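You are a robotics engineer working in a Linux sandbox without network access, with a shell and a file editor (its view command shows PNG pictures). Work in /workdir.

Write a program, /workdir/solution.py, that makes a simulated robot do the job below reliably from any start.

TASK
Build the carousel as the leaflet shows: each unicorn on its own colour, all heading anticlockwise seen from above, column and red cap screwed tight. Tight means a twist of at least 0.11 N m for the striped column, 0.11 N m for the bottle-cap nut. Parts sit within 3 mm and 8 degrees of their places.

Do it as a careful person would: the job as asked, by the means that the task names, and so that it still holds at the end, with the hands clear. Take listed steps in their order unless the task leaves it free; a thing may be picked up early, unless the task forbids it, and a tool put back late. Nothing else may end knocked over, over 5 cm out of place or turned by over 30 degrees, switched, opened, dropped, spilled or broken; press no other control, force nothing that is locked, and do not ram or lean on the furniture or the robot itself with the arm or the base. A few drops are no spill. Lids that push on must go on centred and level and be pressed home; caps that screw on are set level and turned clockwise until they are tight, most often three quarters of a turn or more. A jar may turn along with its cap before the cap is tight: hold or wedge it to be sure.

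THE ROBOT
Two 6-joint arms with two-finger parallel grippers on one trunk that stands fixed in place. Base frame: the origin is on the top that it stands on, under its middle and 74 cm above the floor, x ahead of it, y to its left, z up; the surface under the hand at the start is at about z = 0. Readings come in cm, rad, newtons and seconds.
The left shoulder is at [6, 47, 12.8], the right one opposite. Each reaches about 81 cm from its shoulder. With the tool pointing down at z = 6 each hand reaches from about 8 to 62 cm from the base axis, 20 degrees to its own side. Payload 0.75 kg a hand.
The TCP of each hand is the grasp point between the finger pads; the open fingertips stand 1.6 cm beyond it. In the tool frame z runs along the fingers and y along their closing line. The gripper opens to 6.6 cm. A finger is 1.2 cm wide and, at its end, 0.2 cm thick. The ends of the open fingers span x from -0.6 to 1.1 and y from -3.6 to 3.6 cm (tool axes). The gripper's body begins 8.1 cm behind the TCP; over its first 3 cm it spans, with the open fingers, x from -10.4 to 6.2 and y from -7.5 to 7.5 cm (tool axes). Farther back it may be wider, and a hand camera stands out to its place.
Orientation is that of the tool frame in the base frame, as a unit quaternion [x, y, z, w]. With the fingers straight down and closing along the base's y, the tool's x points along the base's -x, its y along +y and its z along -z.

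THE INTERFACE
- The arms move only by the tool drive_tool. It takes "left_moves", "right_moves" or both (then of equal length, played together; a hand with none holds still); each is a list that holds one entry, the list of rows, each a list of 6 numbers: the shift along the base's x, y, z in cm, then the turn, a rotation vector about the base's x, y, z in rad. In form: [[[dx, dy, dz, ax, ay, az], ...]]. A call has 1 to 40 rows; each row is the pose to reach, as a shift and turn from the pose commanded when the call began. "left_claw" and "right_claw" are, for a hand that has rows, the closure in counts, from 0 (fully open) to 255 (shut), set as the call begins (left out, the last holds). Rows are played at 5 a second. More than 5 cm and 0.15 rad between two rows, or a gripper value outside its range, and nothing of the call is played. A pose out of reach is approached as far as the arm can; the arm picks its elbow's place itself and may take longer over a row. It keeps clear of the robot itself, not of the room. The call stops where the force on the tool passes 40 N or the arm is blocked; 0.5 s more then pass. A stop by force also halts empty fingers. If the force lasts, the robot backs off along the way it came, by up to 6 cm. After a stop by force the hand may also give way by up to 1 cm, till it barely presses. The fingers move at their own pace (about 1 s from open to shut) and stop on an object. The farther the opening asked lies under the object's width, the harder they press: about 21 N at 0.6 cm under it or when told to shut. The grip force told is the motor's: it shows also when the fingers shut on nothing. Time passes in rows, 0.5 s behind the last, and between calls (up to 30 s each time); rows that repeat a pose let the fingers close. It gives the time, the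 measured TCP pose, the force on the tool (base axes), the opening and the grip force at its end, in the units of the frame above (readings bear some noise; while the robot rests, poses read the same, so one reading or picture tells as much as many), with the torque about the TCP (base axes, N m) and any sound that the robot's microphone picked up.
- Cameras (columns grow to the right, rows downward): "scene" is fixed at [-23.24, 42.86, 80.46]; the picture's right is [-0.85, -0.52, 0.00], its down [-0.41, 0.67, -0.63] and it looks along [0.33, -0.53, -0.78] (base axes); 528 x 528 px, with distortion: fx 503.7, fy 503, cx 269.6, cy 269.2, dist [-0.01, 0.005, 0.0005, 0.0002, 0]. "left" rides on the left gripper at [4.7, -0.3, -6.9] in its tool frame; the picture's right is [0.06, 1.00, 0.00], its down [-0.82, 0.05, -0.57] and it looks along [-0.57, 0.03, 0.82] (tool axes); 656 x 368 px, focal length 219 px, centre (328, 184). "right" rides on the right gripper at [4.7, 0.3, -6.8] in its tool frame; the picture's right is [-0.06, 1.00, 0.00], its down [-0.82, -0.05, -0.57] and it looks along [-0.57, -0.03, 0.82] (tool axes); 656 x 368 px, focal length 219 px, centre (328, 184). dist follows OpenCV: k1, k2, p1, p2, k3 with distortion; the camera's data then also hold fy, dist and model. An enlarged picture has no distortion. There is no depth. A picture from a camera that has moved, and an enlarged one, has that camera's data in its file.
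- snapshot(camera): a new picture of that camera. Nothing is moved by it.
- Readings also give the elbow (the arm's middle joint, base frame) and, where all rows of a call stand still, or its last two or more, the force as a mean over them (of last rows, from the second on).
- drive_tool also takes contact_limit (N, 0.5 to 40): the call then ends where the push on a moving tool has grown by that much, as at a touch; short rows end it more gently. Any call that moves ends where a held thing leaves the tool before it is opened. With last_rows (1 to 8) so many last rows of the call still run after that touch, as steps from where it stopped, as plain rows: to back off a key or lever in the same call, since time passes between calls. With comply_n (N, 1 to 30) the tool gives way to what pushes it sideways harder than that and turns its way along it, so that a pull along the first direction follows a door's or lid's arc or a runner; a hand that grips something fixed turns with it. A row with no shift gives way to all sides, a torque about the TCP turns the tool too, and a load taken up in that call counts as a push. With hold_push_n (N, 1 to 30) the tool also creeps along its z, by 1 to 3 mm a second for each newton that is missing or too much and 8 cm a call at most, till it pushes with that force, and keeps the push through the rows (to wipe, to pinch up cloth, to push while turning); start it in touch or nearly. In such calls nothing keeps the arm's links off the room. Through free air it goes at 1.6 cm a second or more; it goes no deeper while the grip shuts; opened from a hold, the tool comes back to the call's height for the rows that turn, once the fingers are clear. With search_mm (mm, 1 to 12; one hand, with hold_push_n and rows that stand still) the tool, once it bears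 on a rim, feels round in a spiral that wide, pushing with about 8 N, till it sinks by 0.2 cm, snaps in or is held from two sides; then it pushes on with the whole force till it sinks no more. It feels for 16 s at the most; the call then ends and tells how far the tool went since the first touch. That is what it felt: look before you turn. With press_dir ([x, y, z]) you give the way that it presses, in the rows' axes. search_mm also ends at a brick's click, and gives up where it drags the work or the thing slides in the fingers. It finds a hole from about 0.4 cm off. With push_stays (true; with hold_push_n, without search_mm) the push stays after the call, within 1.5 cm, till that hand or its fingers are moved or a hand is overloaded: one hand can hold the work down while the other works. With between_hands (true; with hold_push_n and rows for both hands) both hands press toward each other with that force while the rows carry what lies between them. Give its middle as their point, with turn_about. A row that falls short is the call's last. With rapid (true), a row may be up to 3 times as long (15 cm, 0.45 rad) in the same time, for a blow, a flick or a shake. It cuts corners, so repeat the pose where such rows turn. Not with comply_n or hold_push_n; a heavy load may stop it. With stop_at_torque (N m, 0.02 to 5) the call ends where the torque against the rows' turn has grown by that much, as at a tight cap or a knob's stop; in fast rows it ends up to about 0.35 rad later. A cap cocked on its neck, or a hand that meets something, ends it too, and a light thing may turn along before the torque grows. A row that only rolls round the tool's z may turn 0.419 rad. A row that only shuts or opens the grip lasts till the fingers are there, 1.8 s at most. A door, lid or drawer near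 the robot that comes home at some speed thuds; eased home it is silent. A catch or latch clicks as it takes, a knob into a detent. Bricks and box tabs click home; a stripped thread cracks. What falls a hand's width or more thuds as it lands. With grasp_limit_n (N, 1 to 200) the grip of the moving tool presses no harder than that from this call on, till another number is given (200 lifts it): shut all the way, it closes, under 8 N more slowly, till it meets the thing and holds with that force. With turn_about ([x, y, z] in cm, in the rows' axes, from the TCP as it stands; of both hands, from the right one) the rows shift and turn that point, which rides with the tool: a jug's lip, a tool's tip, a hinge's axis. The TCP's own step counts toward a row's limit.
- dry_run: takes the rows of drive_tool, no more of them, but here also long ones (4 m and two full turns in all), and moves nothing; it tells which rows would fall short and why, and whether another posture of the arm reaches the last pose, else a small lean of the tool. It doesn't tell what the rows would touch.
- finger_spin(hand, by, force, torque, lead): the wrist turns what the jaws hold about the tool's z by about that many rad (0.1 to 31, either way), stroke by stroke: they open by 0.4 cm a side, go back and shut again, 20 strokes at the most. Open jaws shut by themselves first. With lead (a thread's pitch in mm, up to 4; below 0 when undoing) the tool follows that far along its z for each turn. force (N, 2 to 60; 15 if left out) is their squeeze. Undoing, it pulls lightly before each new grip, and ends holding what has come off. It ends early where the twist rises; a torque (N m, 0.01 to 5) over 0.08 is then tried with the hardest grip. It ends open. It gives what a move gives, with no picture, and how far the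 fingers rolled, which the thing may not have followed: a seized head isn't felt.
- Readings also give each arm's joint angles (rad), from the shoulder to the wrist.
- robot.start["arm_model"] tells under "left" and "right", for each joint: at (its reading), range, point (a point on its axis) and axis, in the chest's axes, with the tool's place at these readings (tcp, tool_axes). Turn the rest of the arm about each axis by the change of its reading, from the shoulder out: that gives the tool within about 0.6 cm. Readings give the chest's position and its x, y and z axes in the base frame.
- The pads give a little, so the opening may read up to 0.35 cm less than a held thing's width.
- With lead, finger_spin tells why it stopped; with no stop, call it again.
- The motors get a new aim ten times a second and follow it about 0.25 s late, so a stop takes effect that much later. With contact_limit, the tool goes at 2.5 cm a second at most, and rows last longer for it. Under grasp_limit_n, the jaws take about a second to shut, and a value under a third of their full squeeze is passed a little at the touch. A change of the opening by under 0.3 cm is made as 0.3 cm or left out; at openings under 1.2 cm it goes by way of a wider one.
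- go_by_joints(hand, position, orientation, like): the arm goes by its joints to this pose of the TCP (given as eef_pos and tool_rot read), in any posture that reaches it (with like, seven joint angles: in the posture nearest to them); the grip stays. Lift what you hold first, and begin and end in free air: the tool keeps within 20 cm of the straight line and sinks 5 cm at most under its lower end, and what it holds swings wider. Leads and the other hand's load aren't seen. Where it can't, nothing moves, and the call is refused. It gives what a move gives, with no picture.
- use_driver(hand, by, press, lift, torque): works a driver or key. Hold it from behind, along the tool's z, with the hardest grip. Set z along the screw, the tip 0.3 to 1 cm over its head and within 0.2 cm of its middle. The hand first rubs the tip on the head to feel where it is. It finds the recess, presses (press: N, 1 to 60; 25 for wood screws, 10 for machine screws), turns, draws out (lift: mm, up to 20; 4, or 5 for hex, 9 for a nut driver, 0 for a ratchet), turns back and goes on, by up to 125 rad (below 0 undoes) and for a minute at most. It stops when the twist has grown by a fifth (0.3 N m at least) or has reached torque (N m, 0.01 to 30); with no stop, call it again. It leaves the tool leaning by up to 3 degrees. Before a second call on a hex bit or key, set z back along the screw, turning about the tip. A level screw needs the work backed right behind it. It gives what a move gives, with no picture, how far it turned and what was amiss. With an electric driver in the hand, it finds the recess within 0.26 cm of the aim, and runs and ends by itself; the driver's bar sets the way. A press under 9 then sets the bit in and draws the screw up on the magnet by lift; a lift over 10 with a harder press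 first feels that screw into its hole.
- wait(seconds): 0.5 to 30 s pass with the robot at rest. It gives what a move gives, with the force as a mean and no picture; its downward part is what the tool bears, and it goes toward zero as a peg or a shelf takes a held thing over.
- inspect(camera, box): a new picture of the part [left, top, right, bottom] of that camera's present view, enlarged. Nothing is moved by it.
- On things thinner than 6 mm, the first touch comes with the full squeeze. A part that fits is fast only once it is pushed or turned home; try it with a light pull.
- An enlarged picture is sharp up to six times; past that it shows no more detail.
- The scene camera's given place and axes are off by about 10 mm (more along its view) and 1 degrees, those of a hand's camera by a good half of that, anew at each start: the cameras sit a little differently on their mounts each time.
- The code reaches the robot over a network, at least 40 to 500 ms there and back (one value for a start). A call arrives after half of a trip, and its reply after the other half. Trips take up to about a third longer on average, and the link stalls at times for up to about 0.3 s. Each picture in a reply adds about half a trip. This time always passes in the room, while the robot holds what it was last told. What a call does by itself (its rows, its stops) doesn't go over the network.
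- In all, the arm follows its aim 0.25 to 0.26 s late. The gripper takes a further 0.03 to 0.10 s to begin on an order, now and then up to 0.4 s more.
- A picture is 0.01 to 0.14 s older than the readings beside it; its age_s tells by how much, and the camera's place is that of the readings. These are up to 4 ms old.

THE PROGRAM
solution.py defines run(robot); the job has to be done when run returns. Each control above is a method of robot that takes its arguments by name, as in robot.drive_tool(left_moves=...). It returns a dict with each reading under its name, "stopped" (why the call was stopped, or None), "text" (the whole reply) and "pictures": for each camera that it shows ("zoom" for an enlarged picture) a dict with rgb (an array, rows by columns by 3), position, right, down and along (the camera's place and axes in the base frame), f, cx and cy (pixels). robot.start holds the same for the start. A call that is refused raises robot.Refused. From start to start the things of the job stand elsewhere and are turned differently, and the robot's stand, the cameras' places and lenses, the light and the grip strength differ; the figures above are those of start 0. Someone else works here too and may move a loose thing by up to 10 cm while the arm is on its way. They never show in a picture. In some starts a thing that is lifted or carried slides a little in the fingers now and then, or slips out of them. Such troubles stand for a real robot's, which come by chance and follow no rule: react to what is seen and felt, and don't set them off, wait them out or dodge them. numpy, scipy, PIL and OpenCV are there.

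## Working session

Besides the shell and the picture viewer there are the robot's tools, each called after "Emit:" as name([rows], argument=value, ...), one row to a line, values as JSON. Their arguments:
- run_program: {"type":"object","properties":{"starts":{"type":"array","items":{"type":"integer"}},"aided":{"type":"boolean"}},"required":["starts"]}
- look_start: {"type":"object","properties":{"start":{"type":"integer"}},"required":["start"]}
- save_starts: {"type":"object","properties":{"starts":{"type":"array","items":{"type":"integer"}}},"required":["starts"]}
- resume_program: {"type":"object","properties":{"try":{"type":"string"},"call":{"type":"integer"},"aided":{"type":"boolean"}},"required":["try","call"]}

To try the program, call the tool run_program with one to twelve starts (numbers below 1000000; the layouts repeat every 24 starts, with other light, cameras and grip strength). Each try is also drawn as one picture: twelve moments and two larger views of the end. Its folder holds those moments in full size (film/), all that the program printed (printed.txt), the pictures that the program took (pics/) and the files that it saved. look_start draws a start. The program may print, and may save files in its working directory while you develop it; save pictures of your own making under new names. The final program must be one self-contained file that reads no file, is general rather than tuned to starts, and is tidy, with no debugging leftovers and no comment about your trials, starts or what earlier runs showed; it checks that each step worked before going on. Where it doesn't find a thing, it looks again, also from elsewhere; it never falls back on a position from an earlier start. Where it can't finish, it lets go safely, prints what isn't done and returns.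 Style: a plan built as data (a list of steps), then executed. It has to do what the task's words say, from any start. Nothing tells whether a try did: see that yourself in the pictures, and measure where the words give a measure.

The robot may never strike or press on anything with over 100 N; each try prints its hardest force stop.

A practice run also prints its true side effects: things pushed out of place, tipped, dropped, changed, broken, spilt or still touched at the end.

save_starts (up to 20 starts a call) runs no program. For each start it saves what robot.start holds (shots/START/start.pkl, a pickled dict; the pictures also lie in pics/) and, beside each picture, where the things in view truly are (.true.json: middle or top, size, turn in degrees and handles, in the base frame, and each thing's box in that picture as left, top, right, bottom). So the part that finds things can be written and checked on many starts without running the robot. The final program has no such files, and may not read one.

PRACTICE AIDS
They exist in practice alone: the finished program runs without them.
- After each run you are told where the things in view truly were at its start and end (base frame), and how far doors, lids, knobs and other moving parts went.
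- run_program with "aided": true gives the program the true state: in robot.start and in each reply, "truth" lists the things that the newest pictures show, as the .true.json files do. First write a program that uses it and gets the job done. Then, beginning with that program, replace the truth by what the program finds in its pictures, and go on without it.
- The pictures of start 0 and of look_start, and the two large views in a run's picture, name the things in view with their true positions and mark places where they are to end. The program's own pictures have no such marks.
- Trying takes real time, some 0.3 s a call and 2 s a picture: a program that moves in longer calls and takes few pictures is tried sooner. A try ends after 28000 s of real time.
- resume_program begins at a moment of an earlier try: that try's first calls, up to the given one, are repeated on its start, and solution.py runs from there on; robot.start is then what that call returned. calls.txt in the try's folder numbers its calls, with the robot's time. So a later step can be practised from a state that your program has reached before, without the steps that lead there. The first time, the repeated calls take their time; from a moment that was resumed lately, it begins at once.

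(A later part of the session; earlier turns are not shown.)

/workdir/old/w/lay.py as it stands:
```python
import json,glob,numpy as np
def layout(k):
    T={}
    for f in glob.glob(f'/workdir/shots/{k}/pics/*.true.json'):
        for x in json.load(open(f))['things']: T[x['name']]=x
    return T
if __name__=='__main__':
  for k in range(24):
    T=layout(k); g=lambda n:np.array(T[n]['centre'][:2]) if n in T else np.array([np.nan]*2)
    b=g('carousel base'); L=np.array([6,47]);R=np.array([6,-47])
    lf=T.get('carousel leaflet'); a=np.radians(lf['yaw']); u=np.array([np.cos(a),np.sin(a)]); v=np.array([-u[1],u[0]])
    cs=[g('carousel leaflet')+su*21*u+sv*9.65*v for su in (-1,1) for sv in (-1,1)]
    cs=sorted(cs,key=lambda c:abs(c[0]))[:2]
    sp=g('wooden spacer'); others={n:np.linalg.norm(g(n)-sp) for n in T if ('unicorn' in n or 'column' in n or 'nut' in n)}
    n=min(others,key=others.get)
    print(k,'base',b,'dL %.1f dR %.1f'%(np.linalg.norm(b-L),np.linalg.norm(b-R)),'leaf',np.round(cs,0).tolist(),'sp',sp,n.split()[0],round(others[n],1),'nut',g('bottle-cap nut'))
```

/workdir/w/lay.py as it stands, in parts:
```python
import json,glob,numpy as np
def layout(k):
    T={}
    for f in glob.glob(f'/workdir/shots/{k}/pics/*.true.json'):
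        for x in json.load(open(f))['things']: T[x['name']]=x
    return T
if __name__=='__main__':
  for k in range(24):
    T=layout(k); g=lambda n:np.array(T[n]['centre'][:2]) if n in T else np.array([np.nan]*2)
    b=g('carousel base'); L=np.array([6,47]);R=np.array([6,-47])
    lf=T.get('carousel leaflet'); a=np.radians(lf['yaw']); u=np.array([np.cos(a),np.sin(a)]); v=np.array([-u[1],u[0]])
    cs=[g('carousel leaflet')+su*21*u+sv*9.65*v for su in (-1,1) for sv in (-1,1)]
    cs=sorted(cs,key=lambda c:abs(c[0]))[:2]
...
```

```bash
cd /workdir/w; awk '/== cap on/,/== cap screwed/' ../runs/047_start26/log.txt | cut -c1-200 | tail -n +71 | head -30; cat ../s/old/x_dry3.py; cat ../s/old/lay.py | head -30
```

```text
874 c421 clears_itself NO [8.6, 33.8, 2.5] [-0.6, 0.02, -0.8]
874 c422 clears_itself NO [8.5, 33.6, 2.5] [-0.52, 0.33, -0.79]
874 c423 clears_itself NO [8.4, 33.7, 2.5] [-0.43, 0.28, -0.86]
874 c424 clears_itself NO [8.0, 33.5, 2.5] [0.3, 0.55, -0.78]
874 c425 clears_itself NO [8.5, 33.6, 2.5] [-0.43, 0.45, -0.78]
874 c426 clears_itself NO [8.1, 33.6, 2.5] [0.25, 0.46, -0.85]
874 c427 clears_itself NO [7.9, 33.6, 2.5] [0.52, 0.33, -0.79]
874 c428 clears_itself NO [8.4, 33.7, 2.5] [-0.35, 0.38, -0.85]
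874 c429 clears_itself NO [8.3, 33.6, 2.5] [-0.25, 0.46, -0.85]
874 c430 clears_itself NO [8.5, 33.8, 2.5] [-0.5, 0.03, -0.87]
874 c431 choose 0.3 left cap
882 c433 refit cap 3x[#92 sh 0.88 sup 64 d [0.31, -0.56, -0.02] [-2.7, -0.2, -0.0]]
886 c435 settle n1 [-0.08, -0.21, 0.1] [-0.7, 0.2, -0.1]
886 c436 refit cap 1x[#93 sh 0.97 sup 72 d [-0.04, -0.02, -0.0] [0.1, 0.7, -0.0]]
888 c437 settle n1 [-0.06, -0.03, 0.03] [-0.3, -0.1, -0.1]
890 c438 take left cap grip [0.83, -0.0, 1.84] [-0.6, -0.0, -0.8] F [0.6, 3.5, 0.4] M [-0.26, 0.07, -0.03] open 2.94
894 c440 check_load 1x[#94 sh 1.00 sup 46 d [0.02, -0.01, 0.09] [-0.2, -0.9, 0.2]] part [8.51, 33.37, 4.93] yaw 0.1 tilt [0.4, -0.2] TRUE [8.3, 33.7, 5.6] 132.0 0
903 c443 check_load 1x[#95 sh 0.99 sup 46 d [-0.01, 0.0, 0.02] [0.0, -0.0, -0.0]] part [19.79, -0.1, 20.9] yaw -149.9 tilt [-0.0, 0.4] TRUE [19.4, -0.4, 21.6] -18.0 0
905 c444 settle n1 [0.03, 0.06, 0.05] [0.2, -0.1, 0.1]
909 c445 watch [13.2, -7.3, 24.3] [0.44, 0.42, -0.79]
909 c446 register True 1x[#96 sh 0.67 sup 96 d [0.03, 0.11, -0.05] [0.0, -0.2, 0.0]]
909 c447 register True 1x[#97 sh 0.77 sup 172 d [0.05, -0.26, 0.01] [-0.1, 0.1, -0.0]]
909 c447 measure 1x[#96,97 sh 0.95 sup 75 d [-0.08, 0.03, 0.15] [-0.3, -1.5, 0.2]] off [0.06, -0.2, 1.89] [0.6, -2.0, -119.9]
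911 c448 settle n1 [-0.04, 0.08, -0.12] [0.2, 0.1, -0.2]
911 c448 line_up 
914 c449 press_to True to -0.37 at 0.40 F [-1.2, 1.0, 1.4] M [0.11, -0.17, 0.03] open 2.94
914 c449 insert [0.03, -0.12, 0.4] [0.6, -0.8, -120.3] F [-1.2, 1.0, 1.4] M [0.11, -0.17, 0.03] open 2.94
925 c453 watch [22.5, -9.0, 24.5] [-0.13, 0.56, -0.82]
925 c454 register True 1x[#98 sh 0.73 sup 132 d [0.03, -0.22, 0.1] [0.5, -0.0, 0.0]]
925 c454 check_seat cap 1x[#98 sh 0.75 sup 49 d [0.01, -0.03, -0.04] [3.1, 0.9, 0.0]] [19.88, -0.19, 18.48] yaw -150.0 tilt [-0.3, -0.3] TRUE [19.5, -0.2, 19.1] -19.0 0 base TRUE [19.5, -0.2, 3.8] -87
def run(robot):
    c = Job(robot)
    for a in c.arms:
        a.anchor(); c.rest(a)
    for k, L in LAY.items():
        for p in c.parts: p.T = np.array(L[p.name])
        line = ''
        for p in [c.spacer, c.deck, c.column, *c.unicorns, c.canopy, c.cap]:
            n = sum(not v for a in c.arms for v in a.cleared.values())
            m, arm, _, g = c.choose([p])
            n = sum(not v for a in c.arms for v in a.cleared.values()) - n
            if n: line += f'{p.name} {m:.1f} no{n} ' + (f'{arm.side[0]} pitch {180 - tilt_of(g):.0f} {r2(arm.solve(p.T @ g), 1)}; ' if arm else '; ')
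            p.T = c.seat(p)
        if line: print(k, line)
LAY = {0: {'base': [[0.743, -0.669, 0.0, 17.3], [0.669, 0.743, 0.0, -3.3], [0.0, 0.0, 1.0, 0.0], [0.0, 0.0, 0.0, 1.0]], 'deck': [[0.998, -0.07, 0.0, 4.5], [0.07, 0.998, 0.0, -29.4], [0.0, 0.0, 1.0, 0.6], [0.0, 0.0, 0.0, 1.0]], 'canopy': [[0.035, 0.999, 0.0, 21.7], [-0.999, 0.035, 0.0, -31.0], [0.0, 0.0, 1.0, 0.6], [0.0, 0.0, 0.0, 1.0]], 'column': [[0.087, -0.996, 0.0, 21.8], [0.996, 0.087, 0.0, 14.1], [0.0, 0.0, 1.0, 0.6], [0.0, 0.0, 0.0, 1.0]], 'pink unicorn': [[-0.087, 0.996, 0.0, 8.5], [-0.996, -0.087, 0.0, 24.2], [0.0, 0.0, 1.0, 0.65], [0.0, 0.0, 0.0, 1.0]], 'yellow unicorn': [[-0.087, 0.996, 0.0, 2.5], [-0.996, -0.087, 0.0, 24.7], [0.0, 0.0, 1.0, 0.65], [0.0, 0.0, 0.0, 1.0]], 'green unicorn': [[-0.087, 0.996, 0.0, 14.5], [-0.996, -0.087, 0.0, 23.7], [0.0, 0.0, 1.0, 0.65], [0.0, 0.0, 0.0, 1.0]], 'blue unicorn': [[-0.087, 0.996, 0.0, 7.8], [-0.996, -0.087, 0.0, 15.2], [0.0, 0.0, 1.0, 0.65], [0.0, 0.0, 0.0, 1.0]], 'purple unicorn': [[-0.087, 0.996, 0.0, 13.7], [-0.996, -0.087, 0.0, 14.8], [0.0, 0.0, 1.0, 0.65], [0.0, 0.0, 0.0, 1.0]], 'cap': [[-0.799, -0.602, 0.0, 21.6], [0.602, -0.799, 0.0, 26.8], [0.0, 0.0, 1.0, 0.6], [0.0, 0.0, 0.0, 1.0]], 'spacer': [[0.052, -0.999, 0.0, -1.3], [0.999, 0.052, 0.0, 25.5], [0.0, 0.0, 1.0, 0.5], [0.0, 0.0, 0.0, 1.0]]}, 1: {'base': [[0.292, 0.956, 0.0, 16.7], [-0.956, 0.292, 0.0, 3.3], [0.0, 0.0, 1.0, 0.0], [0.0, 0.0, 0.0, 1.0]], 'deck': [[-0.174, -0.985, 0.0, 2.0], [0.985, -0.174, 0.0, -22.7], [0.0, 0.0, 1.0, 0.6], [0.0, 0.0, 0.0, 1.0]], 'canopy': [[0.0, -1.0, 0.0, 22.5], [1.0, 0.0, 0.0, -19.4], [0.0, 0.0, 1.0, 0.6], [0.0, 0.0, 0.0, 1.0]], 'column': [[0.035, -0.999, 0.0, 21.0], [0.999, 0.035, 0.0, 19.0], [0.0, 0.0, 1.0, 0.6], [0.0, 0.0, 0.0, 1.0]], 'pink unicorn': [[-0.035, 0.999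, 0.0, 7.2], [-0.999, -0.035, 0.0, 28.4], [0.0, 0.0, 1.0, 0.65], [0.0, 0.0, 0.0, 1.0]], 'yellow unicorn': [[-0.035, 0.999, 0.0, 1.2], [-0.999, -0.035, 0.0, 28.6], [0.0, 0.0, 1.0, 0.65], [0.0, 0.0, 0.0, 1.0]], 'green unicorn': [[-0.035, 0.999, 0.0, 13.2], [-0.999, -0.035, 0.0, 28.3], [0.0, 0.0, 1.0, 0.65], [0.0, 0.0, 0.0, 1.0]], 'blue unicorn': [[-0.035, 0.999, 0.0, 6.9], [-0.999, -0.035, 0.0, 19.4], [0.0, 0.0, 1.0, 0.65], [0.0, 0.0, 0.0, 1.0]], 'purple unicorn': [[-0.035, 0.999, 0.0, 12.9], [-0.999, -0.035, 0.0, 19.3], [0.0, 0.0, 1.0, 0.65], [0.0, 0.0, 0.0, 1.0]], 'cap': [[-0.391, -0.921, 0.0, 19.6], [0.921, -0.391, 0.0, 38.1], [0.0, 0.0, 1.0, 0.0], [0.0, 0.0, 0.0, 1.0]], 'spacer': [[-0.292, 0.956, 0.0, -2.0], [-0.956, -0.292, 0.0, 27.8], [0.0, 0.0, 1.0, 0.6], [0.0, 0.0, 0.0, 1.0]]}, 2: {'base': [[0.087, 0.996, 0.0, 19.3], [-0.996, 0.087, 0.0, 0.0], [0.0, 0.0, 1.0, 0.0], [0.0, 0.0, 0.0, 1.0]], 'deck': [[-0.94, 0.342, 0.0, 3.9], [-0.342, -0.94, 0.0, -25.3], [0.0, 0.0, 1.0, 0.6], [0.0, 0.0, 0.0, 1.0]], 'canopy': [[1.0, -0.017, 0.0, 22.8], [0.017, 1.0, 0.0, -35.4], [0.0, 0.0, 1.0, 0.5], [0.0, 0.0, 0.0, 1.0]], 'column': [[0.0, -1.0, 0.0, 22.6], [1.0, 0.0, 0.0, 16.6], [0.0, 0.0, 1.0, 0.6], [0.0, 0.0, 0.0, 1.0]], 'pink unicorn': [[0.0, 1.0, 0.0, 8.5], [-1.0, 0.0, 0.0, 25.7], [0.0, 0.0, 1.0, 0.65], [0.0, 0.0, 0.0, 1.0]], 'yellow unicorn': [[0.0, 1.0, 0.0, 2.5], [-1.0, 0.0, 0.0, 25.7], [0.0, 0.0, 1.0, 0.65], [0.0, 0.0, 0.0, 1.0]], 'green unicorn': [[0.0, 1.0, 0.0, 14.5], [-1.0, 0.0, 0.0, 25.6], [0.0, 0.0, 1.0, 0.65], [0.0, 0.0, 0.0, 1.0]], 'blue unicorn': [[0.0, 1.0, 0.0, 8.5], [-1.0, 0.0, 0.0, 16.7], [0.0, 0.0, 1.0, 0.65], [0.0, 0.0, 0.0, 1.0]], 'purple unicorn': [[0.0, 1.0, 0.0, 14.5], [-1.0, 0.0, 0.0, 16.6], [0.0, 0.0, 1.0, 0.65], [0.0, 0.0, 0.0, 1.0]], 'cap': [[-0.669, -0.743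, 0.0, 8.3], [0.743, -0.669, 0.0, 33.7], [0.0, 0.0, 1.0, 0.0], [0.0, 0.0, 0.0, 1.0]], 'spacer': [[-0.342, 0.94, 0.0, -1.8], [-0.94, -0.342, 0.0, 22.2], [0.0, 0.0, 1.0, 0.4], [0.0, 0.0, 0.0, 1.0]]}, 3: {'base': [[-0.999, -0.035, 0.0, 15.6], [0.035, -0.999, 0.0, -1.5], [0.0, 0.0, 1.0, 0.0], [0.0, 0.0, 0.0, 1.0]], 'deck': [[0.999, -0.052, 0.0, 5.3], [0.052, 0.999, 0.0, -20.1], [0.0, 0.0, 1.0, 0.6], [0.0, 0.0, 0.0, 1.0]], 'canopy': [[-0.035, -0.999, 0.0, 22.0], [0.999, -0.035, 0.0, -18.9], [0.0, 0.0, 1.0, 0.6], [0.0, 0.0, 0.0, 1.0]], 'column': [[0.0, -1.0, 0.0, 22.0], [1.0, 0.0, 0.0, 15.0], [0.0, 0.0, 1.0, 0.6], [0.0, 0.0, 0.0, 1.0]], 'pink unicorn': [[0.0, 1.0, 0.0, 7.9], [-1.0, 0.0, 0.0, 24.0], [0.0, 0.0, 1.0, 0.65], [0.0, 0.0, 0.0, 1.0]], 'yellow unicorn': [[0.0, 1.0, 0.0, 1.9], [-1.0, 0.0, 0.0, 24.0], [0.0, 0.0, 1.0, 0.65], [0.0, 0.0, 0.0, 1.0]], 'green unicorn': [[0.0, 1.0, 0.0, 13.9], [-1.0, 0.0, 0.0, 24.0], [0.0, 0.0, 1.0, 0.65], [0.0, 0.0, 0.0, 1.0]], 'blue unicorn': [[0.0, 1.0, 0.0, 7.9], [-1.0, 0.0, 0.0, 15.0], [0.0, 0.0, 1.0, 0.65], [0.0, 0.0, 0.0, 1.0]], 'purple unicorn': [[0.0, 1.0, 0.0, 13.9], [-1.0, 0.0, 0.0, 15.0], [0.0, 0.0, 1.0, 0.65], [0.0, 0.0, 0.0, 1.0]], 'cap': [[-0.682, 0.731, 0.0, 23.6], [-0.731, -0.682, 0.0, 33.0], [0.0, 0.0, 1.0, 0.0], [0.0, 0.0, 0.0, 1.0]], 'spacer': [[-0.982, 0.191, 0.0, 2.9], [-0.191, -0.982, 0.0, 18.3], [0.0, 0.0, 1.0, 0.6], [0.0, 0.0, 0.0, 1.0]]}, 4: {'base': [[0.97, 0.242, 0.0, 20.1], [-0.242, 0.97, 0.0, -2.1], [0.0, 0.0, 1.0, 0.0], [0.0, 0.0, 0.0, 1.0]], 'deck': [[0.122, 0.993, 0.0, 5.7], [-0.993, 0.122, 0.0, -22.0], [0.0, 0.0, 1.0, 0.6], [0.0, 0.0, 0.0, 1.0]], 'canopy': [[0.0, -1.0, 0.0, 23.5], [1.0, 0.0, 0.0, -25.8], [0.0, 0.0, 1.0, 0.6], [0.0, 0.0, 0.0, 1.0]], 'column': [[0.07, -0.998, 0.0, 20.9], [0.998, 0.07, 0.0, 14.5],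 [0.0, 0.0, 1.0, 0.6], [0.0, 0.0, 0.0, 1.0]], 'pink unicorn': [[-0.07, 0.998, 0.0, 7.4], [-0.998, -0.07, 0.0, 24.4], [0.0, 0.0, 1.0, 0.65], [0.0, 0.0, 0.0, 1.0]], 'yellow unicorn': [[-0.07, 0.998, 0.0, 1.4], [-0.998, -0.07, 0.0, 24.8], [0.0, 0.0, 1.0, 0.65], [0.0, 0.0, 0.0, 1.0]], 'green unicorn': [[-0.07, 0.998, 0.0, 13.4], [-0.998, -0.07, 0.0, 24.0], [0.0, 0.0, 1.0, 0.65], [0.0, 0.0, 0.0, 1.0]], 'blue unicorn': [[-0.07, 0.998, 0.0, 6.9], [-0.998, -0.07, 0.0, 15.4], [0.0, 0.0, 1.0, 0.65], [0.0, 0.0, 0.0, 1.0]], 'purple unicorn': [[-0.07, 0.998, 0.0, 12.8], [-0.998, -0.07, 0.0, 15.0], [0.0, 0.0, 1.0, 0.65], [0.0, 0.0, 0.0, 1.0]], 'cap': [[0.97, -0.242, 0.0, 10.6], [0.242, 0.97, 0.0, 32.6], [0.0, 0.0, 1.0, 0.0], [0.0, 0.0, 0.0, 1.0]], 'spacer': [[-0.242, -0.97, 0.0, -1.2], [0.97, -0.242, 0.0, 17.8], [0.0, 0.0, 1.0, 0.6], [0.0, 0.0, 0.0, 1.0]]}, 5: {'base': [[0.743, 0.669, 0.0, 20.3], [-0.669, 0.743, 0.0, -2.3], [0.0, 0.0, 1.0, 0.0], [0.0, 0.0, 0.0, 1.0]], 'deck': [[0.996, -0.087, 0.0, 4.9], [0.087, 0.996, 0.0, -23.8], [0.0, 0.0, 1.0, 0.6], [0.0, 0.0, 0.0, 1.0]], 'canopy': [[0.017, -1.0, 0.0, 22.2], [1.0, 0.017, 0.0, -27.0], [0.0, 0.0, 1.0, 0.6], [0.0, 0.0, 0.0, 1.0]], 'column': [[0.0, -1.0, 0.0, 22.0], [1.0, 0.0, 0.0, 15.0], [0.0, 0.0, 1.0, 0.6], [0.0, 0.0, 0.0, 1.0]], 'pink unicorn': [[0.0, 1.0, 0.0, 7.9], [-1.0, 0.0, 0.0, 24.0], [0.0, 0.0, 1.0, 0.65], [0.0, 0.0, 0.0, 1.0]], 'yellow unicorn': [[0.0, 1.0, 0.0, 1.9], [-1.0, 0.0, 0.0, 24.0], [0.0, 0.0, 1.0, 0.65], [0.0, 0.0, 0.0, 1.0]], 'green unicorn': [[0.0, 1.0, 0.0, 13.9], [-1.0, 0.0, 0.0, 24.0], [0.0, 0.0, 1.0, 0.65], [0.0, 0.0, 0.0, 1.0]], 'blue unicorn': [[0.0, 1.0, 0.0, 7.9], [-1.0, 0.0, 0.0, 15.0], [0.0, 0.0, 1.0, 0.65], [0.0, 0.0, 0.0, 1.0]], 'purple unicorn': [[0.0, 1.0, 0.0, 13.9], [-1.0, 0.0, 0.0, 15.0], [0.0,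 0.0, 1.0, 0.65], [0.0, 0.0, 0.0, 1.0]], 'cap': [[-0.515, -0.857, 0.0, 19.3], [0.857, -0.515, 0.0, 27.7], [0.0, 0.0, 1.0, 0.6], [0.0, 0.0, 0.0, 1.0]], 'spacer': [[0.156, 0.988, 0.0, 17.1], [-0.988, 0.156, 0.0, 22.8], [0.0, 0.0, 1.0, 0.6], [0.0, 0.0, 0.0, 1.0]]}, 6: {'base': [[0.891, -0.454, 0.0, 19.0], [0.454, 0.891, 0.0, -2.5], [0.0, 0.0, 1.0, 0.0], [0.0, 0.0, 0.0, 1.0]], 'deck': [[-0.891, 0.454, 0.0, 3.1], [-0.454, -0.891, 0.0, -27.2], [0.0, 0.0, 1.0, 0.6], [0.0, 0.0, 0.0, 1.0]], 'canopy': [[-0.122, -0.993, 0.0, 20.5], [0.993, -0.122, 0.0, -24.9], [0.0, 0.0, 1.0, 0.6], [0.0, 0.0, 0.0, 1.0]], 'column': [[0.017, -1.0, 0.0, 22.0], [1.0, 0.017, 0.0, 16.3], [0.0, 0.0, 1.0, 0.6], [0.0, 0.0, 0.0, 1.0]], 'pink unicorn': [[-0.017, 1.0, 0.0, 8.0], [-1.0, -0.017, 0.0, 25.4], [0.0, 0.0, 1.0, 0.65], [0.0, 0.0, 0.0, 1.0]], 'yellow unicorn': [[-0.017, 1.0, 0.0, 2.0], [-1.0, -0.017, 0.0, 25.5], [0.0, 0.0, 1.0, 0.65], [0.0, 0.0, 0.0, 1.0]], 'green unicorn': [[-0.017, 1.0, 0.0, 14.0], [-1.0, -0.017, 0.0, 25.4], [0.0, 0.0, 1.0, 0.65], [0.0, 0.0, 0.0, 1.0]], 'blue unicorn': [[-0.017, 1.0, 0.0, 7.9], [-1.0, -0.017, 0.0, 16.4], [0.0, 0.0, 1.0, 0.65], [0.0, 0.0, 0.0, 1.0]], 'purple unicorn': [[-0.017, 1.0, 0.0, 13.9], [-1.0, -0.017, 0.0, 16.4], [0.0, 0.0, 1.0, 0.65], [0.0, 0.0, 0.0, 1.0]], 'cap': [[-0.927, -0.375, 0.0, 16.6], [0.375, -0.927, 0.0, 33.9], [0.0, 0.0, 1.0, 0.0], [0.0, 0.0, 0.0, 1.0]], 'spacer': [[0.225, -0.974, 0.0, 19.0], [0.974, 0.225, 0.0, 20.7], [0.0, 0.0, 1.0, 0.6], [0.0, 0.0, 0.0, 1.0]]}, 7: {'base': [[0.292, 0.956, 0.0, 17.4], [-0.956, 0.292, 0.0, 0.5], [0.0, 0.0, 1.0, 0.0], [0.0, 0.0, 0.0, 1.0]], 'deck': [[0.559, 0.829, 0.0, 2.6], [-0.829, 0.559, 0.0, -29.7], [0.0, 0.0, 1.0, 0.5], [0.0, 0.0, 0.0, 1.0]], 'canopy': [[0.0, -1.0, 0.0, 22.3], [1.0, 0.0, 0.0, -20.5], [0.0, 0.0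, 1.0, 0.6], [0.0, 0.0, 0.0, 1.0]], 'column': [[-0.035, -0.999, 0.0, 23.8], [0.999, -0.035, 0.0, 19.7], [0.0, 0.0, 1.0, 0.6], [0.0, 0.0, 0.0, 1.0]], 'pink unicorn': [[0.035, 0.999, 0.0, 9.3], [-0.999, 0.035, 0.0, 28.1], [0.0, 0.0, 1.0, 0.65], [0.0, 0.0, 0.0, 1.0]], 'yellow unicorn': [[0.035, 0.999, 0.0, 3.4], [-0.999, 0.035, 0.0, 27.9], [0.0, 0.0, 1.0, 0.65], [0.0, 0.0, 0.0, 1.0]], 'green unicorn': [[0.035, 0.999, 0.0, 15.3], [-0.999, 0.035, 0.0, 28.4], [0.0, 0.0, 1.0, 0.65], [0.0, 0.0, 0.0, 1.0]], 'blue unicorn': [[0.035, 0.999, 0.0, 9.7], [-0.999, 0.035, 0.0, 19.1], [0.0, 0.0, 1.0, 0.65], [0.0, 0.0, 0.0, 1.0]], 'purple unicorn': [[0.035, 0.999, 0.0, 15.7], [-0.999, 0.035, 0.0, 19.4], [0.0, 0.0, 1.0, 0.65], [0.0, 0.0, 0.0, 1.0]], 'cap': [[0.242, -0.97, 0.0, 22.1], [0.97, 0.242, 0.0, 38.7], [0.0, 0.0, 1.0, 0.0], [0.0, 0.0, 0.0, 1.0]], 'spacer': [[-0.993, 0.122, 0.0, -0.6], [-0.122, -0.993, 0.0, 30.2], [0.0, 0.0, 1.0, 0.5], [0.0, 0.0, 0.0, 1.0]]}, 8: {'base': [[-0.978, 0.208, 0.0, 17.2], [-0.208, -0.978, 0.0, -5.9], [0.0, 0.0, 1.0, 0.0], [0.0, 0.0, 0.0, 1.0]], 'deck': [[0.777, 0.629, 0.0, 0.8], [-0.629, 0.777, 0.0, -29.8], [0.0, 0.0, 1.0, 0.6], [0.0, 0.0, 0.0, 1.0]], 'canopy': [[0.921, 0.391, 0.0, 25.3], [-0.391, 0.921, 0.0, -35.1], [0.0, 0.0, 1.0, 0.4], [0.0, 0.0, 0.0, 1.0]], 'column': [[-0.017, -1.0, 0.0, 23.5], [1.0, -0.017, 0.0, 14.9], [0.0, 0.0, 1.0, 0.6], [0.0, 0.0, 0.0, 1.0]], 'pink unicorn': [[0.017, 1.0, 0.0, 9.3], [-1.0, 0.017, 0.0, 23.7], [0.0, 0.0, 1.0, 0.65], [0.0, 0.0, 0.0, 1.0]], 'yellow unicorn': [[0.017, 1.0, 0.0, 3.3], [-1.0, 0.017, 0.0, 23.6], [0.0, 0.0, 1.0, 0.65], [0.0, 0.0, 0.0, 1.0]], 'green unicorn': [[0.017, 1.0, 0.0, 15.3], [-1.0, 0.017, 0.0, 23.8], [0.0, 0.0, 1.0, 0.65], [0.0, 0.0, 0.0, 1.0]], 'blue unicorn': [[0.017, 1.0, 0.0, 9.5], [-1.0, 0.017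, 0.0, 14.7], [0.0, 0.0, 1.0, 0.65], [0.0, 0.0, 0.0, 1.0]], 'purple unicorn': [[0.017, 1.0, 0.0, 15.5], [-1.0, 0.017, 0.0, 14.8], [0.0, 0.0, 1.0, 0.65], [0.0, 0.0, 0.0, 1.0]], 'cap': [[0.669, -0.743, 0.0, 23.6], [0.743, 0.669, 0.0, 28.2], [0.0, 0.0, 1.0, 0.6], [0.0, 0.0, 0.0, 1.0]], 'spacer': [[-0.035, -0.999, 0.0, 0.3], [0.999, -0.035, 0.0, 12.9], [0.0, 0.0, 1.0, 0.6], [0.0, 0.0, 0.0, 1.0]]}, 9: {'base': [[-0.777, -0.629, 0.0, 19.6], [0.629, -0.777, 0.0, -3.3], [0.0, 0.0, 1.0, 0.0], [0.0, 0.0, 0.0, 1.0]], 'deck': [[-0.292, 0.956, 0.0, 1.9], [-0.956, -0.292, 0.0, -27.8], [0.0, 0.0, 1.0, 0.6], [0.0, 0.0, 0.0, 1.0]], 'canopy': [[0.122, -0.993, 0.0, 21.5], [0.993, 0.122, 0.0, -29.4], [0.0, 0.0, 1.0, 0.6], [0.0, 0.0, 0.0, 1.0]], 'column': [[0.017, -1.0, 0.0, 23.4], [1.0, 0.017, 0.0, 14.2], [0.0, 0.0, 1.0, 0.6], [0.0, 0.0, 0.0, 1.0]], 'pink unicorn': [[-0.017, 1.0, 0.0, 9.5], [-1.0, -0.017, 0.0, 23.5], [0.0, 0.0, 1.0, 0.65], [0.0, 0.0, 0.0, 1.0]], 'yellow unicorn': [[-0.017, 1.0, 0.0, 3.5], [-1.0, -0.017, 0.0, 23.6], [0.0, 0.0, 1.0, 0.65], [0.0, 0.0, 0.0, 1.0]], 'green unicorn': [[-0.017, 1.0, 0.0, 15.5], [-1.0, -0.017, 0.0, 23.4], [0.0, 0.0, 1.0, 0.65], [0.0, 0.0, 0.< truncated 2860 characters >, 12: {'base': [[0.087, 0.996, 0.0, 20.0], [-0.996, 0.087, 0.0, -0.4], [0.0, 0.0, 1.0, 0.0], [0.0, 0.0, 0.0, 1.0]], 'deck': [[-0.052, 0.999, 0.0, 6.0], [-0.999, -0.052, 0.0, -28.9], [0.0, 0.0, 1.0, 0.6], [0.0, 0.0, 0.0, 1.0]], 'canopy': [[0.017, -1.0, 0.0, 22.3], [1.0, 0.017, 0.0, -21.5], [0.0, 0.0, 1.0, 0.6], [0.0, 0.0, 0.0, 1.0]], 'column': [[-0.07, -0.998, 0.0, 24.4], [0.998, -0.07, 0.0, 17.7], [0.0, 0.0, 1.0, 0.6], [0.0, 0.0, 0.0, 1.0]], 'pink unicorn': [[0.07, 0.998, 0.0, 9.7], [-0.998, 0.07, 0.0, 25.8], [0.0, 0.0, 1.0, 0.65], [0.0, 0.0, 0.0, 1.0]], 'yellow unicorn': [[0.07, 0.998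, 0.0, 3.8], [-0.998, 0.07, 0.0, 25.4], [0.0, 0.0, 1.0, 0.65], [0.0, 0.0, 0.0, 1.0]], 'green unicorn': [[0.07, 0.998, 0.0, 15.7], [-0.998, 0.07, 0.0, 26.2], [0.0, 0.0, 1.0, 0.65], [0.0, 0.0, 0.0, 1.0]], 'blue unicorn': [[0.07, 0.998, 0.0, 10.3], [-0.998, 0.07, 0.0, 16.8], [0.0, 0.0, 1.0, 0.65], [0.0, 0.0, 0.0, 1.0]], 'purple unicorn': [[0.07, 0.998, 0.0, 16.3], [-0.998, 0.07, 0.0, 17.2], [0.0, 0.0, 1.0, 0.65], [0.0, 0.0, 0.0, 1.0]], 'cap': [[1.0, 0.0, 0.0, 19.9], [0.0, 1.0, 0.0, 27.6], [0.0, 0.0, 1.0, 0.6], [0.0, 0.0, 0.0, 1.0]], 'spacer': [[0.788, 0.616, 0.0, 2.5], [-0.616, 0.788, 0.0, 18.7], [0.0, 0.0, 1.0, 0.6], [0.0, 0.0, 0.0, 1.0]]}, 13: {'base': [[-0.292, 0.956, 0.0, 17.5], [-0.956, -0.292, 0.0, -1.0], [0.0, 0.0, 1.0, 0.0], [0.0, 0.0, 0.0, 1.0]], 'deck': [[-0.978, 0.208, 0.0, 0.9], [-0.208, -0.978, 0.0, -29.6], [0.0, 0.0, 1.0, 0.6], [0.0, 0.0, 0.0, 1.0]], 'canopy': [[-0.988, 0.156, 0.0, 23.2], [-0.156, -0.988, 0.0, -27.5], [0.0, 0.0, 1.0, 0.6], [0.0, 0.0, 0.0, 1.0]], 'column': [[0.035, -0.999, 0.0, 22.5], [0.999, 0.035, 0.0, 15.0], [0.0, 0.0, 1.0, 0.6], [0.0, 0.0, 0.0, 1.0]], 'pink unicorn': [[-0.035, 0.999, 0.0, 8.7], [-0.999, -0.035, 0.0, 24.5], [0.0, 0.0, 1.0, 0.65], [0.0, 0.0, 0.0, 1.0]], 'yellow unicorn': [[-0.035, 0.999, 0.0, 2.7], [-0.999, -0.035, 0.0, 24.7], [0.0, 0.0, 1.0, 0.65], [0.0, 0.0, 0.0, 1.0]], 'green unicorn': [[-0.035, 0.999, 0.0, 14.7], [-0.999, -0.035, 0.0, 24.3], [0.0, 0.0, 1.0, 0.65], [0.0, 0.0, 0.0, 1.0]], 'blue unicorn': [[-0.035, 0.999, 0.0, 8.4], [-0.999, -0.035, 0.0, 15.5], [0.0, 0.0, 1.0, 0.65], [0.0, 0.0, 0.0, 1.0]], 'purple unicorn': [[-0.035, 0.999, 0.0, 14.4], [-0.999, -0.035, 0.0, 15.3], [0.0, 0.0, 1.0, 0.65], [0.0, 0.0, 0.0, 1.0]], 'cap': [[-0.391, 0.921, 0.0, 20.8], [-0.921, -0.391, 0.0, 26.9], [0.0, 0.0, 1.0, 0.6], [0.0, 0.0, 0.0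, 1.0]], 'spacer': [[-0.839, -0.545, 0.0, -1.3], [0.545, -0.839, 0.0, 27.8], [0.0, 0.0, 1.0, 0.4], [0.0, 0.0, 0.0, 1.0]]}, 14: {'base': [[-0.438, -0.899, 0.0, 19.8], [0.899, -0.438, 0.0, -4.8], [0.0, 0.0, 1.0, 0.0], [0.0, 0.0, 0.0, 1.0]], 'deck': [[0.423, 0.906, 0.0, 2.0], [-0.906, 0.423, 0.0, -29.0], [0.0, 0.0, 1.0, 0.6], [0.0, 0.0, 0.0, 1.0]], 'canopy': [[-0.995, -0.105, 0.0, 26.4], [0.105, -0.995, 0.0, -33.3], [0.0, 0.0, 1.0, 0.4], [0.0, 0.0, 0.0, 1.0]], 'column': [[0.0, -1.0, 0.0, 22.0], [1.0, 0.0, 0.0, 15.0], [0.0, 0.0, 1.0, 0.6], [0.0, 0.0, 0.0, 1.0]], 'pink unicorn': [[0.0, 1.0, 0.0, 7.9], [-1.0, 0.0, 0.0, 24.0], [0.0, 0.0, 1.0, 0.65], [0.0, 0.0, 0.0, 1.0]], 'yellow unicorn': [[0.0, 1.0, 0.0, 1.9], [-1.0, 0.0, 0.0, 24.0], [0.0, 0.0, 1.0, 0.65], [0.0, 0.0, 0.0, 1.0]], 'green unicorn': [[0.0, 1.0, 0.0, 13.9], [-1.0, 0.0, 0.0, 24.0], [0.0, 0.0, 1.0, 0.65], [0.0, 0.0, 0.0, 1.0]], 'blue unicorn': [[0.0, 1.0, 0.0, 7.9], [-1.0, 0.0, 0.0, 15.0], [0.0, 0.0, 1.0, 0.65], [0.0, 0.0, 0.0, 1.0]], 'purple unicorn': [[0.0, 1.0, 0.0, 13.9], [-1.0, 0.0, 0.0, 15.0], [0.0, 0.0, 1.0, 0.65], [0.0, 0.0, 0.0, 1.0]], 'cap': [[0.052, 0.999, 0.0, 13.8], [-0.999, 0.052, 0.0, 33.3], [0.0, 0.0, 1.0, 0.0], [0.0, 0.0, 0.0, 1.0]], 'spacer': [[0.485, -0.875, 0.0, 21.6], [0.875, 0.485, 0.0, 9.9], [0.0, 0.0, 1.0, 0.3], [0.0, 0.0, 0.0, 1.0]]}, 15: {'base': [[0.156, -0.988, 0.0, 16.0], [0.988, 0.156, 0.0, 4.0], [0.0, 0.0, 1.0, 0.0], [0.0, 0.0, 0.0, 1.0]], 'deck': [[0.375, -0.927, 0.0, 4.3], [0.927, 0.375, 0.0, -27.8], [0.0, 0.0, 1.0, 0.6], [0.0, 0.0, 0.0, 1.0]], 'canopy': [[0.105, 0.995, 0.0, 22.5], [-0.995, 0.105, 0.0, -18.6], [0.0, 0.0, 1.0, 0.6], [0.0, 0.0, 0.0, 1.0]], 'column': [[0.0, -1.0, 0.0, 19.7], [1.0, 0.0, 0.0, 21.3], [0.0, 0.0, 1.0, 0.6], [0.0, 0.0, 0.0, 1.0]], 'pink unicorn': [[0.0, 1.0,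 0.0, 5.7], [-1.0, 0.0, 0.0, 30.4], [0.0, 0.0, 1.0, 0.65], [0.0, 0.0, 0.0, 1.0]], 'yellow unicorn': [[0.0, 1.0, 0.0, -0.3], [-1.0, 0.0, 0.0, 30.5], [0.0, 0.0, 1.0, 0.65], [0.0, 0.0, 0.0, 1.0]], 'green unicorn': [[0.0, 1.0, 0.0, 11.7], [-1.0, 0.0, 0.0, 30.4], [0.0, 0.0, 1.0, 0.65], [0.0, 0.0, 0.0, 1.0]], 'blue unicorn': [[0.0, 1.0, 0.0, 5.6], [-1.0, 0.0, 0.0, 21.4], [0.0, 0.0, 1.0, 0.65], [0.0, 0.0, 0.0, 1.0]], 'purple unicorn': [[0.0, 1.0, 0.0, 11.6], [-1.0, 0.0, 0.0, 21.4], [0.0, 0.0, 1.0, 0.65], [0.0, 0.0, 0.0, 1.0]], 'cap': [[0.985, -0.174, 0.0, 21.0], [0.174, 0.985, 0.0, 39.0], [0.0, 0.0, 1.0, 0.0], [0.0, 0.0, 0.0, 1.0]], 'spacer': [[0.292, 0.956, 0.0, 0.6], [-0.956, 0.292, 0.0, 18.6], [0.0, 0.0, 1.0, 0.6], [0.0, 0.0, 0.0, 1.0]]}, 16: {'base': [[-0.993, -0.122, 0.0, 16.2], [0.122, -0.993, 0.0, -2.3], [0.0, 0.0, 1.0, 0.0], [0.0, 0.0, 0.0, 1.0]], 'deck': [[0.995, -0.105, 0.0, 3.0], [0.105, 0.995, 0.0, -26.3], [0.0, 0.0, 1.0, 0.6], [0.0, 0.0, 0.0, 1.0]], 'canopy': [[-0.966, 0.259, 0.0, 21.7], [-0.259, -0.966, 0.0, -26.1], [0.0, 0.0, 1.0, 0.6], [0.0, 0.0, 0.0, 1.0]], 'column': [[0.105, -0.995, 0.0, 20.9], [0.995, 0.105, 0.0, 15.1], [0.0, 0.0, 1.0, 0.6], [0.0, 0.0, 0.0, 1.0]], 'pink unicorn': [[-0.105, 0.995, 0.0, 7.7], [-0.995, -0.105, 0.0, 25.4], [0.0, 0.0, 1.0, 0.65], [0.0, 0.0, 0.0, 1.0]], 'yellow unicorn': [[-0.105, 0.995, 0.0, 1.8], [-0.995, -0.105, 0.0, 26.0], [0.0, 0.0, 1.0, 0.65], [0.0, 0.0, 0.0, 1.0]], 'green unicorn': [[-0.105, 0.995, 0.0, 13.7], [-0.995, -0.105, 0.0, 24.8], [0.0, 0.0, 1.0, 0.65], [0.0, 0.0, 0.0, 1.0]], 'blue unicorn': [[-0.105, 0.995, 0.0, 6.8], [-0.995, -0.105, 0.0, 16.5], [0.0, 0.0, 1.0, 0.65], [0.0, 0.0, 0.0, 1.0]], 'purple unicorn': [[-0.105, 0.995, 0.0, 12.8], [-0.995, -0.105, 0.0, 15.9], [0.0, 0.0, 1.0, 0.65], [0.0, 0.0, 0.0, 1.0]], 'cap':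 [[0.342, -0.94, 0.0, 18.5], [0.94, 0.342, 0.0, 26.6], [0.0, 0.0, 1.0, 0.6], [0.0, 0.0, 0.0, 1.0]], 'spacer': [[-0.993, -0.122, 0.0, -1.7], [0.122, -0.993, 0.0, 16.7], [0.0, 0.0, 1.0, 0.6], [0.0, 0.0, 0.0, 1.0]]}, 17: {'base': [[-0.629, 0.777, 0.0, 19.4], [-0.777, -0.629, 0.0, -2.9], [0.0, 0.0, 1.0, 0.0], [0.0, 0.0, 0.0, 1.0]], 'deck': [[-0.616, -0.788, 0.0, 6.3], [0.788, -0.616, 0.0, -29.3], [0.0, 0.0, 1.0, 0.6], [0.0, 0.0, 0.0, 1.0]], 'canopy': [[0.017, 1.0, 0.0, 25.0], [-1.0, 0.017, 0.0, -33.8], [0.0, 0.0, 1.0, 0.5], [0.0, 0.0, 0.0, 1.0]], 'column': [[-0.017, -1.0, 0.0, 22.2], [1.0, -0.017, 0.0, 14.8], [0.0, 0.0, 1.0, 0.6], [0.0, 0.0, 0.0, 1.0]], 'pink unicorn': [[0.017, 1.0, 0.0, 8.1], [-1.0, 0.017, 0.0, 23.7], [0.0, 0.0, 1.0, 0.65], [0.0, 0.0, 0.0, 1.0]], 'yellow unicorn': [[0.017, 1.0, 0.0, 2.1], [-1.0, 0.017, 0.0, 23.6], [0.0, 0.0, 1.0, 0.65], [0.0, 0.0, 0.0, 1.0]], 'green unicorn': [[0.017, 1.0, 0.0, 14.1], [-1.0, 0.017, 0.0, 23.7], [0.0, 0.0, 1.0, 0.65], [0.0, 0.0, 0.0, 1.0]], 'blue unicorn': [[0.017, 1.0, 0.0, 8.2], [-1.0, 0.017, 0.0, 14.7], [0.0, 0.0, 1.0, 0.65], [0.0, 0.0, 0.0, 1.0]], 'purple unicorn': [[0.017, 1.0, 0.0, 14.2], [-1.0, 0.017, 0.0, 14.7], [0.0, 0.0, 1.0, 0.65], [0.0, 0.0, 0.0, 1.0]], 'cap': [[0.999, -0.052, 0.0, 18.2], [0.052, 0.999, 0.0, 31.1], [0.0, 0.0, 1.0, 0.0], [0.0, 0.0, 0.0, 1.0]], 'spacer': [[0.616, -0.788, 0.0, 17.7], [0.788, 0.616, 0.0, 17.5], [0.0, 0.0, 1.0, 0.6], [0.0, 0.0, 0.0, 1.0]]}, 18: {'base': [[-0.999, -0.035, 0.0, 17.9], [0.035, -0.999, 0.0, -0.4], [0.0, 0.0, 1.0, 0.0], [0.0, 0.0, 0.0, 1.0]], 'deck': [[-0.225, -0.974, 0.0, 3.0], [0.974, -0.225, 0.0, -19.5], [0.0, 0.0, 1.0, 0.6], [0.0, 0.0, 0.0, 1.0]], 'canopy': [[-0.017, -1.0, 0.0, 21.1], [1.0, -0.017, 0.0, -25.0], [0.0, 0.0, 1.0, 0.6], [0.0, 0.0, 0.0, 1.0]], 'column': [[0.017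, -1.0, 0.0, 20.7], [1.0, 0.017, 0.0, 14.0], [0.0, 0.0, 1.0, 0.6], [0.0, 0.0, 0.0, 1.0]], 'pink unicorn': [[-0.017, 1.0, 0.0, 6.8], [-1.0, -0.017, 0.0, 23.3], [0.0, 0.0, 1.0, 0.65], [0.0, 0.0, 0.0, 1.0]], 'yellow unicorn': [[-0.017, 1.0, 0.0, 0.9], [-1.0, -0.017, 0.0, 23.5], [0.0, 0.0, 1.0, 0.65], [0.0, 0.0, 0.0, 1.0]], 'green unicorn': [[-0.017, 1.0, 0.0, 12.8], [-1.0, -0.017, 0.0, 23.2], [0.0, 0.0, 1.0, 0.65], [0.0, 0.0, 0.0, 1.0]], 'blue unicorn': [[-0.017, 1.0, 0.0, 6.6], [-1.0, -0.017, 0.0, 14.3], [0.0, 0.0, 1.0, 0.65], [0.0, 0.0, 0.0, 1.0]], 'purple unicorn': [[-0.017, 1.0, 0.0, 12.6], [-1.0, -0.017, 0.0, 14.2], [0.0, 0.0, 1.0, 0.65], [0.0, 0.0, 0.0, 1.0]], 'cap': [[-0.891, -0.454, 0.0, 14.2], [0.454, -0.891, 0.0, 32.5], [0.0, 0.0, 1.0, 0.0], [0.0, 0.0, 0.0, 1.0]], 'spacer': [[-0.985, 0.174, 0.0, 3.2], [-0.174, -0.985, 0.0, 12.2], [0.0, 0.0, 1.0, 0.6], [0.0, 0.0, 0.0, 1.0]]}, 19: {'base': [[0.993, 0.122, 0.0, 16.6], [-0.122, 0.993, 0.0, -2.6], [0.0, 0.0, 1.0, 0.0], [0.0, 0.0, 0.0, 1.0]], 'deck': [[-0.588, -0.809, 0.0, 1.5], [0.809, -0.588, 0.0, -28.6], [0.0, 0.0, 1.0, 0.6], [0.0, 0.0, 0.0, 1.0]], 'canopy': [[-0.035, 0.999, 0.0, 23.9], [-0.999, -0.035, 0.0, -33.4], [0.0, 0.0, 1.0, 0.5], [0.0, 0.0, 0.0, 1.0]], 'column': [[0.017, -1.0, 0.0, 23.8], [1.0, 0.017, 0.0, 15.2], [0.0, 0.0, 1.0, 0.6], [0.0, 0.0, 0.0, 1.0]], 'pink unicorn': [[-0.017, 1.0, 0.0, 9.8], [-1.0, -0.017, 0.0, 24.4], [0.0, 0.0, 1.0, 0.65], [0.0, 0.0, 0.0, 1.0]], 'yellow unicorn': [[-0.017, 1.0, 0.0, 3.8], [-1.0, -0.017, 0.0, 24.4], [0.0, 0.0, 1.0, 0.65], [0.0, 0.0, 0.0, 1.0]], 'green unicorn': [[-0.017, 1.0, 0.0, 15.8], [-1.0, -0.017, 0.0, 24.3], [0.0, 0.0, 1.0, 0.65], [0.0, 0.0, 0.0, 1.0]], 'blue unicorn': [[-0.017, 1.0, 0.0, 9.7], [-1.0, -0.017, 0.0, 15.4], [0.0, 0.0, 1.0, 0.65], [0.0, 0.0, 0.0, 1.0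]], 'purple unicorn': [[-0.017, 1.0, 0.0, 15.7], [-1.0, -0.017, 0.0, 15.3], [0.0, 0.0, 1.0, 0.65], [0.0, 0.0, 0.0, 1.0]], 'cap': [[0.156, -0.988, 0.0, 14.3], [0.988, 0.156, 0.0, 32.0], [0.0, 0.0, 1.0, 0.0], [0.0, 0.0, 0.0, 1.0]], 'spacer': [[-0.629, 0.777, 0.0, 2.5], [-0.777, -0.629, 0.0, 18.1], [0.0, 0.0, 1.0, 0.6], [0.0, 0.0, 0.0, 1.0]]}, 20: {'base': [[-0.982, -0.191, 0.0, 18.0], [0.191, -0.982, 0.0, -1.6], [0.0, 0.0, 1.0, 0.0], [0.0, 0.0, 0.0, 1.0]], 'deck': [[-0.07, -0.998, 0.0, 0.5], [0.998, -0.07, 0.0, -24.1], [0.0, 0.0, 1.0, 0.6], [0.0, 0.0, 0.0, 1.0]], 'canopy': [[-0.375, -0.927, 0.0, 19.0], [0.927, -0.375, 0.0, -30.5], [0.0, 0.0, 1.0, 0.6], [0.0, 0.0, 0.0, 1.0]], 'column': [[0.191, -0.982, 0.0, 19.1], [0.982, 0.191, 0.0, 15.7], [0.0, 0.0, 1.0, 0.6], [0.0, 0.0, 0.0, 1.0]], 'pink unicorn': [[-0.191, 0.982, 0.0, 6.9], [-0.982, -0.191, 0.0, 27.1], [0.0, 0.0, 1.0, 0.65], [0.0, 0.0, 0.0, 1.0]], 'yellow unicorn': [[-0.191, 0.982, 0.0, 1.0], [-0.982, -0.191, 0.0, 28.2], [0.0, 0.0, 1.0, 0.65], [0.0, 0.0, 0.0, 1.0]], 'green unicorn': [[-0.191, 0.982, 0.0, 12.8], [-0.982, -0.191, 0.0, 26.0], [0.0, 0.0, 1.0, 0.65], [0.0, 0.0, 0.0, 1.0]], 'blue unicorn': [[-0.191, 0.982, 0.0, 5.3], [-0.982, -0.191, 0.0, 18.3], [0.0, 0.0, 1.0, 0.65], [0.0, 0.0, 0.0, 1.0]], 'purple unicorn': [[-0.191, 0.982, 0.0, 11.2], [-0.982, -0.191, 0.0, 17.2], [0.0, 0.0, 1.0, 0.65], [0.0, 0.0, 0.0, 1.0]], 'cap': [[0.454, -0.891, 0.0, 19.0], [0.891, 0.454, 0.0, 27.4], [0.0, 0.0, 1.0, 0.6], [0.0, 0.0, 0.0, 1.0]], 'spacer': [[-0.276, 0.961, 0.0, 23.5], [-0.961, -0.276, 0.0, 16.0], [0.0, 0.0, 1.0, 0.6], [0.0, 0.0, 0.0, 1.0]]}, 21: {'base': [[-0.391, 0.921, 0.0, 16.5], [-0.921, -0.391, 0.0, -3.1], [0.0, 0.0, 1.0, 0.0], [0.0, 0.0, 0.0, 1.0]], 'deck': [[-0.375, -0.927, 0.0, 2.4], [0.927, -0.375, 0.0, -27.2], [0.0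, 0.0, 1.0, 0.6], [0.0, 0.0, 0.0, 1.0]], 'canopy': [[-0.139, 0.99, 0.0, 23.5], [-0.99, -0.139, 0.0, -34.3], [0.0, 0.0, 1.0, 0.4], [0.0, 0.0, 0.0, 1.0]], 'column': [[0.156, -0.988, 0.0, 22.3], [0.988, 0.156, 0.0, 16.9], [0.0, 0.0, 1.0, 0.6], [0.0, 0.0, 0.0, 1.0]], 'pink unicorn': [[-0.156, 0.988, 0.0, 9.8], [-0.988, -0.156, 0.0, 27.9], [0.0, 0.0, 1.0, 0.65], [0.0, 0.0, 0.0, 1.0]], 'yellow unicorn': [[-0.156, 0.988, 0.0, 3.8], [-0.988, -0.156, 0.0, 28.9], [0.0, 0.0, 1.0, 0.65], [0.0, 0.0, 0.0, 1.0]], 'green unicorn': [[-0.156, 0.988, 0.0, 15.7], [-0.988, -0.156, 0.0, 27.0], [0.0, 0.0, 1.0, 0.65], [0.0, 0.0, 0.0, 1.0]], 'blue unicorn': [[-0.156, 0.988, 0.0, 8.4], [-0.988, -0.156, 0.0, 19.0], [0.0, 0.0, 1.0, 0.65], [0.0, 0.0, 0.0, 1.0]], 'purple unicorn': [[-0.156, 0.988, 0.0, 14.3], [-0.988, -0.156, 0.0, 18.1], [0.0, 0.0, 1.0, 0.65], [0.0, 0.0, 0.0, 1.0]], 'cap': [[-0.276, -0.961, 0.0, 22.1], [0.961, -0.276, 0.0, 28.0], [0.0, 0.0, 1.0, 0.6], [0.0, 0.0, 0.0, 1.0]], 'spacer': [[0.156, -0.988, 0.0, 2.5], [0.988, 0.156, 0.0, 20.0], [0.0, 0.0, 1.0, 0.6], [0.0, 0.0, 0.0, 1.0]]}, 22: {'base': [[-0.438, 0.899, 0.0, 19.5], [-0.899, -0.438, 0.0, -3.7], [0.0, 0.0, 1.0, 0.0], [0.0, 0.0, 0.0, 1.0]], 'deck': [[-0.921, 0.391, 0.0, 2.9], [-0.391, -0.921, 0.0, -26.4], [0.0, 0.0, 1.0, 0.6], [0.0, 0.0, 0.0, 1.0]], 'canopy': [[-0.052, -0.999, 0.0, 20.4], [0.999, -0.052, 0.0, -25.5], [0.0, 0.0, 1.0, 0.6], [0.0, 0.0, 0.0, 1.0]], 'column': [[-0.087, -0.996, 0.0, 24.4], [0.996, -0.087, 0.0, 18.5], [0.0, 0.0, 1.0, 0.6], [0.0, 0.0, 0.0, 1.0]], 'pink unicorn': [[0.087, 0.996, 0.0, 9.7], [-0.996, 0.087, 0.0, 26.3], [0.0, 0.0, 1.0, 0.65], [0.0, 0.0, 0.0, 1.0]], 'yellow unicorn': [[0.087, 0.996, 0.0, 3.7], [-0.996, 0.087, 0.0, 25.8], [0.0, 0.0, 1.0, 0.65], [0.0, 0.0, 0.0, 1.0]], 'green unicorn': [[0.087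, 0.996, 0.0, 15.7], [-0.996, 0.087, 0.0, 26.8], [0.0, 0.0, 1.0, 0.65], [0.0, 0.0, 0.0, 1.0]], 'blue unicorn': [[0.087, 0.996, 0.0, 10.4], [-0.996, 0.087, 0.0, 17.3], [0.0, 0.0, 1.0, 0.65], [0.0, 0.0, 0.0, 1.0]], 'purple unicorn': [[0.087, 0.996, 0.0, 16.4], [-0.996, 0.087, 0.0, 17.8], [0.0, 0.0, 1.0, 0.65], [0.0, 0.0, 0.0, 1.0]], 'cap': [[-0.017, -1.0, 0.0, 19.1], [1.0, -0.017, 0.0, 27.8], [0.0, 0.0, 1.0, 0.6], [0.0, 0.0, 0.0, 1.0]], 'spacer': [[0.052, -0.999, 0.0, 21.5], [0.999, 0.052, 0.0, 23.0], [0.0, 0.0, 1.0, 0.6], [0.0, 0.0, 0.0, 1.0]]}, 23: {'base': [[-0.174, -0.985, 0.0, 16.5], [0.985, -0.174, 0.0, 0.6], [0.0, 0.0, 1.0, 0.0], [0.0, 0.0, 0.0, 1.0]], 'deck': [[0.07, 0.998, 0.0, 29.4], [-0.998, 0.07, 0.0, 25.8], [0.0, 0.0, 1.0, 0.6], [0.0, 0.0, 0.0, 1.0]], 'canopy': [[0.07, 0.998, 0.0, 7.0], [-0.998, 0.07, 0.0, 27.1], [0.0, 0.0, 1.0, 0.6], [0.0, 0.0, 0.0, 1.0]], 'column': [[-0.017, 1.0, 0.0, 6.4], [-1.0, -0.017, 0.0, -15.1], [0.0, 0.0, 1.0, 0.6], [0.0, 0.0, 0.0, 1.0]], 'pink unicorn': [[0.017, -1.0, 0.0, 20.3], [1.0, 0.017, 0.0, -24.4], [0.0, 0.0, 1.0, 0.65], [0.0, 0.0, 0.0, 1.0]], 'yellow unicorn': [[0.017, -1.0, 0.0, 26.3], [1.0, 0.017, 0.0, -24.5], [0.0, 0.0, 1.0, 0.65], [0.0, 0.0, 0.0, 1.0]], 'green unicorn': [[0.017, -1.0, 0.0, 14.3], [1.0, 0.017, 0.0, -24.3], [0.0, 0.0, 1.0, 0.65], [0.0, 0.0, 0.0, 1.0]], 'blue unicorn': [[0.017, -1.0, 0.0, 20.5], [1.0, 0.017, 0.0, -15.4], [0.0, 0.0, 1.0, 0.65], [0.0, 0.0, 0.0, 1.0]], 'purple unicorn': [[0.017, -1.0, 0.0, 14.5], [1.0, 0.017, 0.0, -15.3], [0.0, 0.0, 1.0, 0.65], [0.0, 0.0, 0.0, 1.0]], 'cap': [[0.122, -0.993, 0.0, 20.0], [0.993, 0.122, 0.0, -33.6], [0.0, 0.0, 1.0, 0.0], [0.0, 0.0, 0.0, 1.0]], 'spacer': [[-0.819, 0.574, 0.0, 29.3], [-0.574, -0.819, 0.0, -16.3], [0.0, 0.0, 1.0, 0.6], [0.0, 0.0, 0.0, 1.0]]}}
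```

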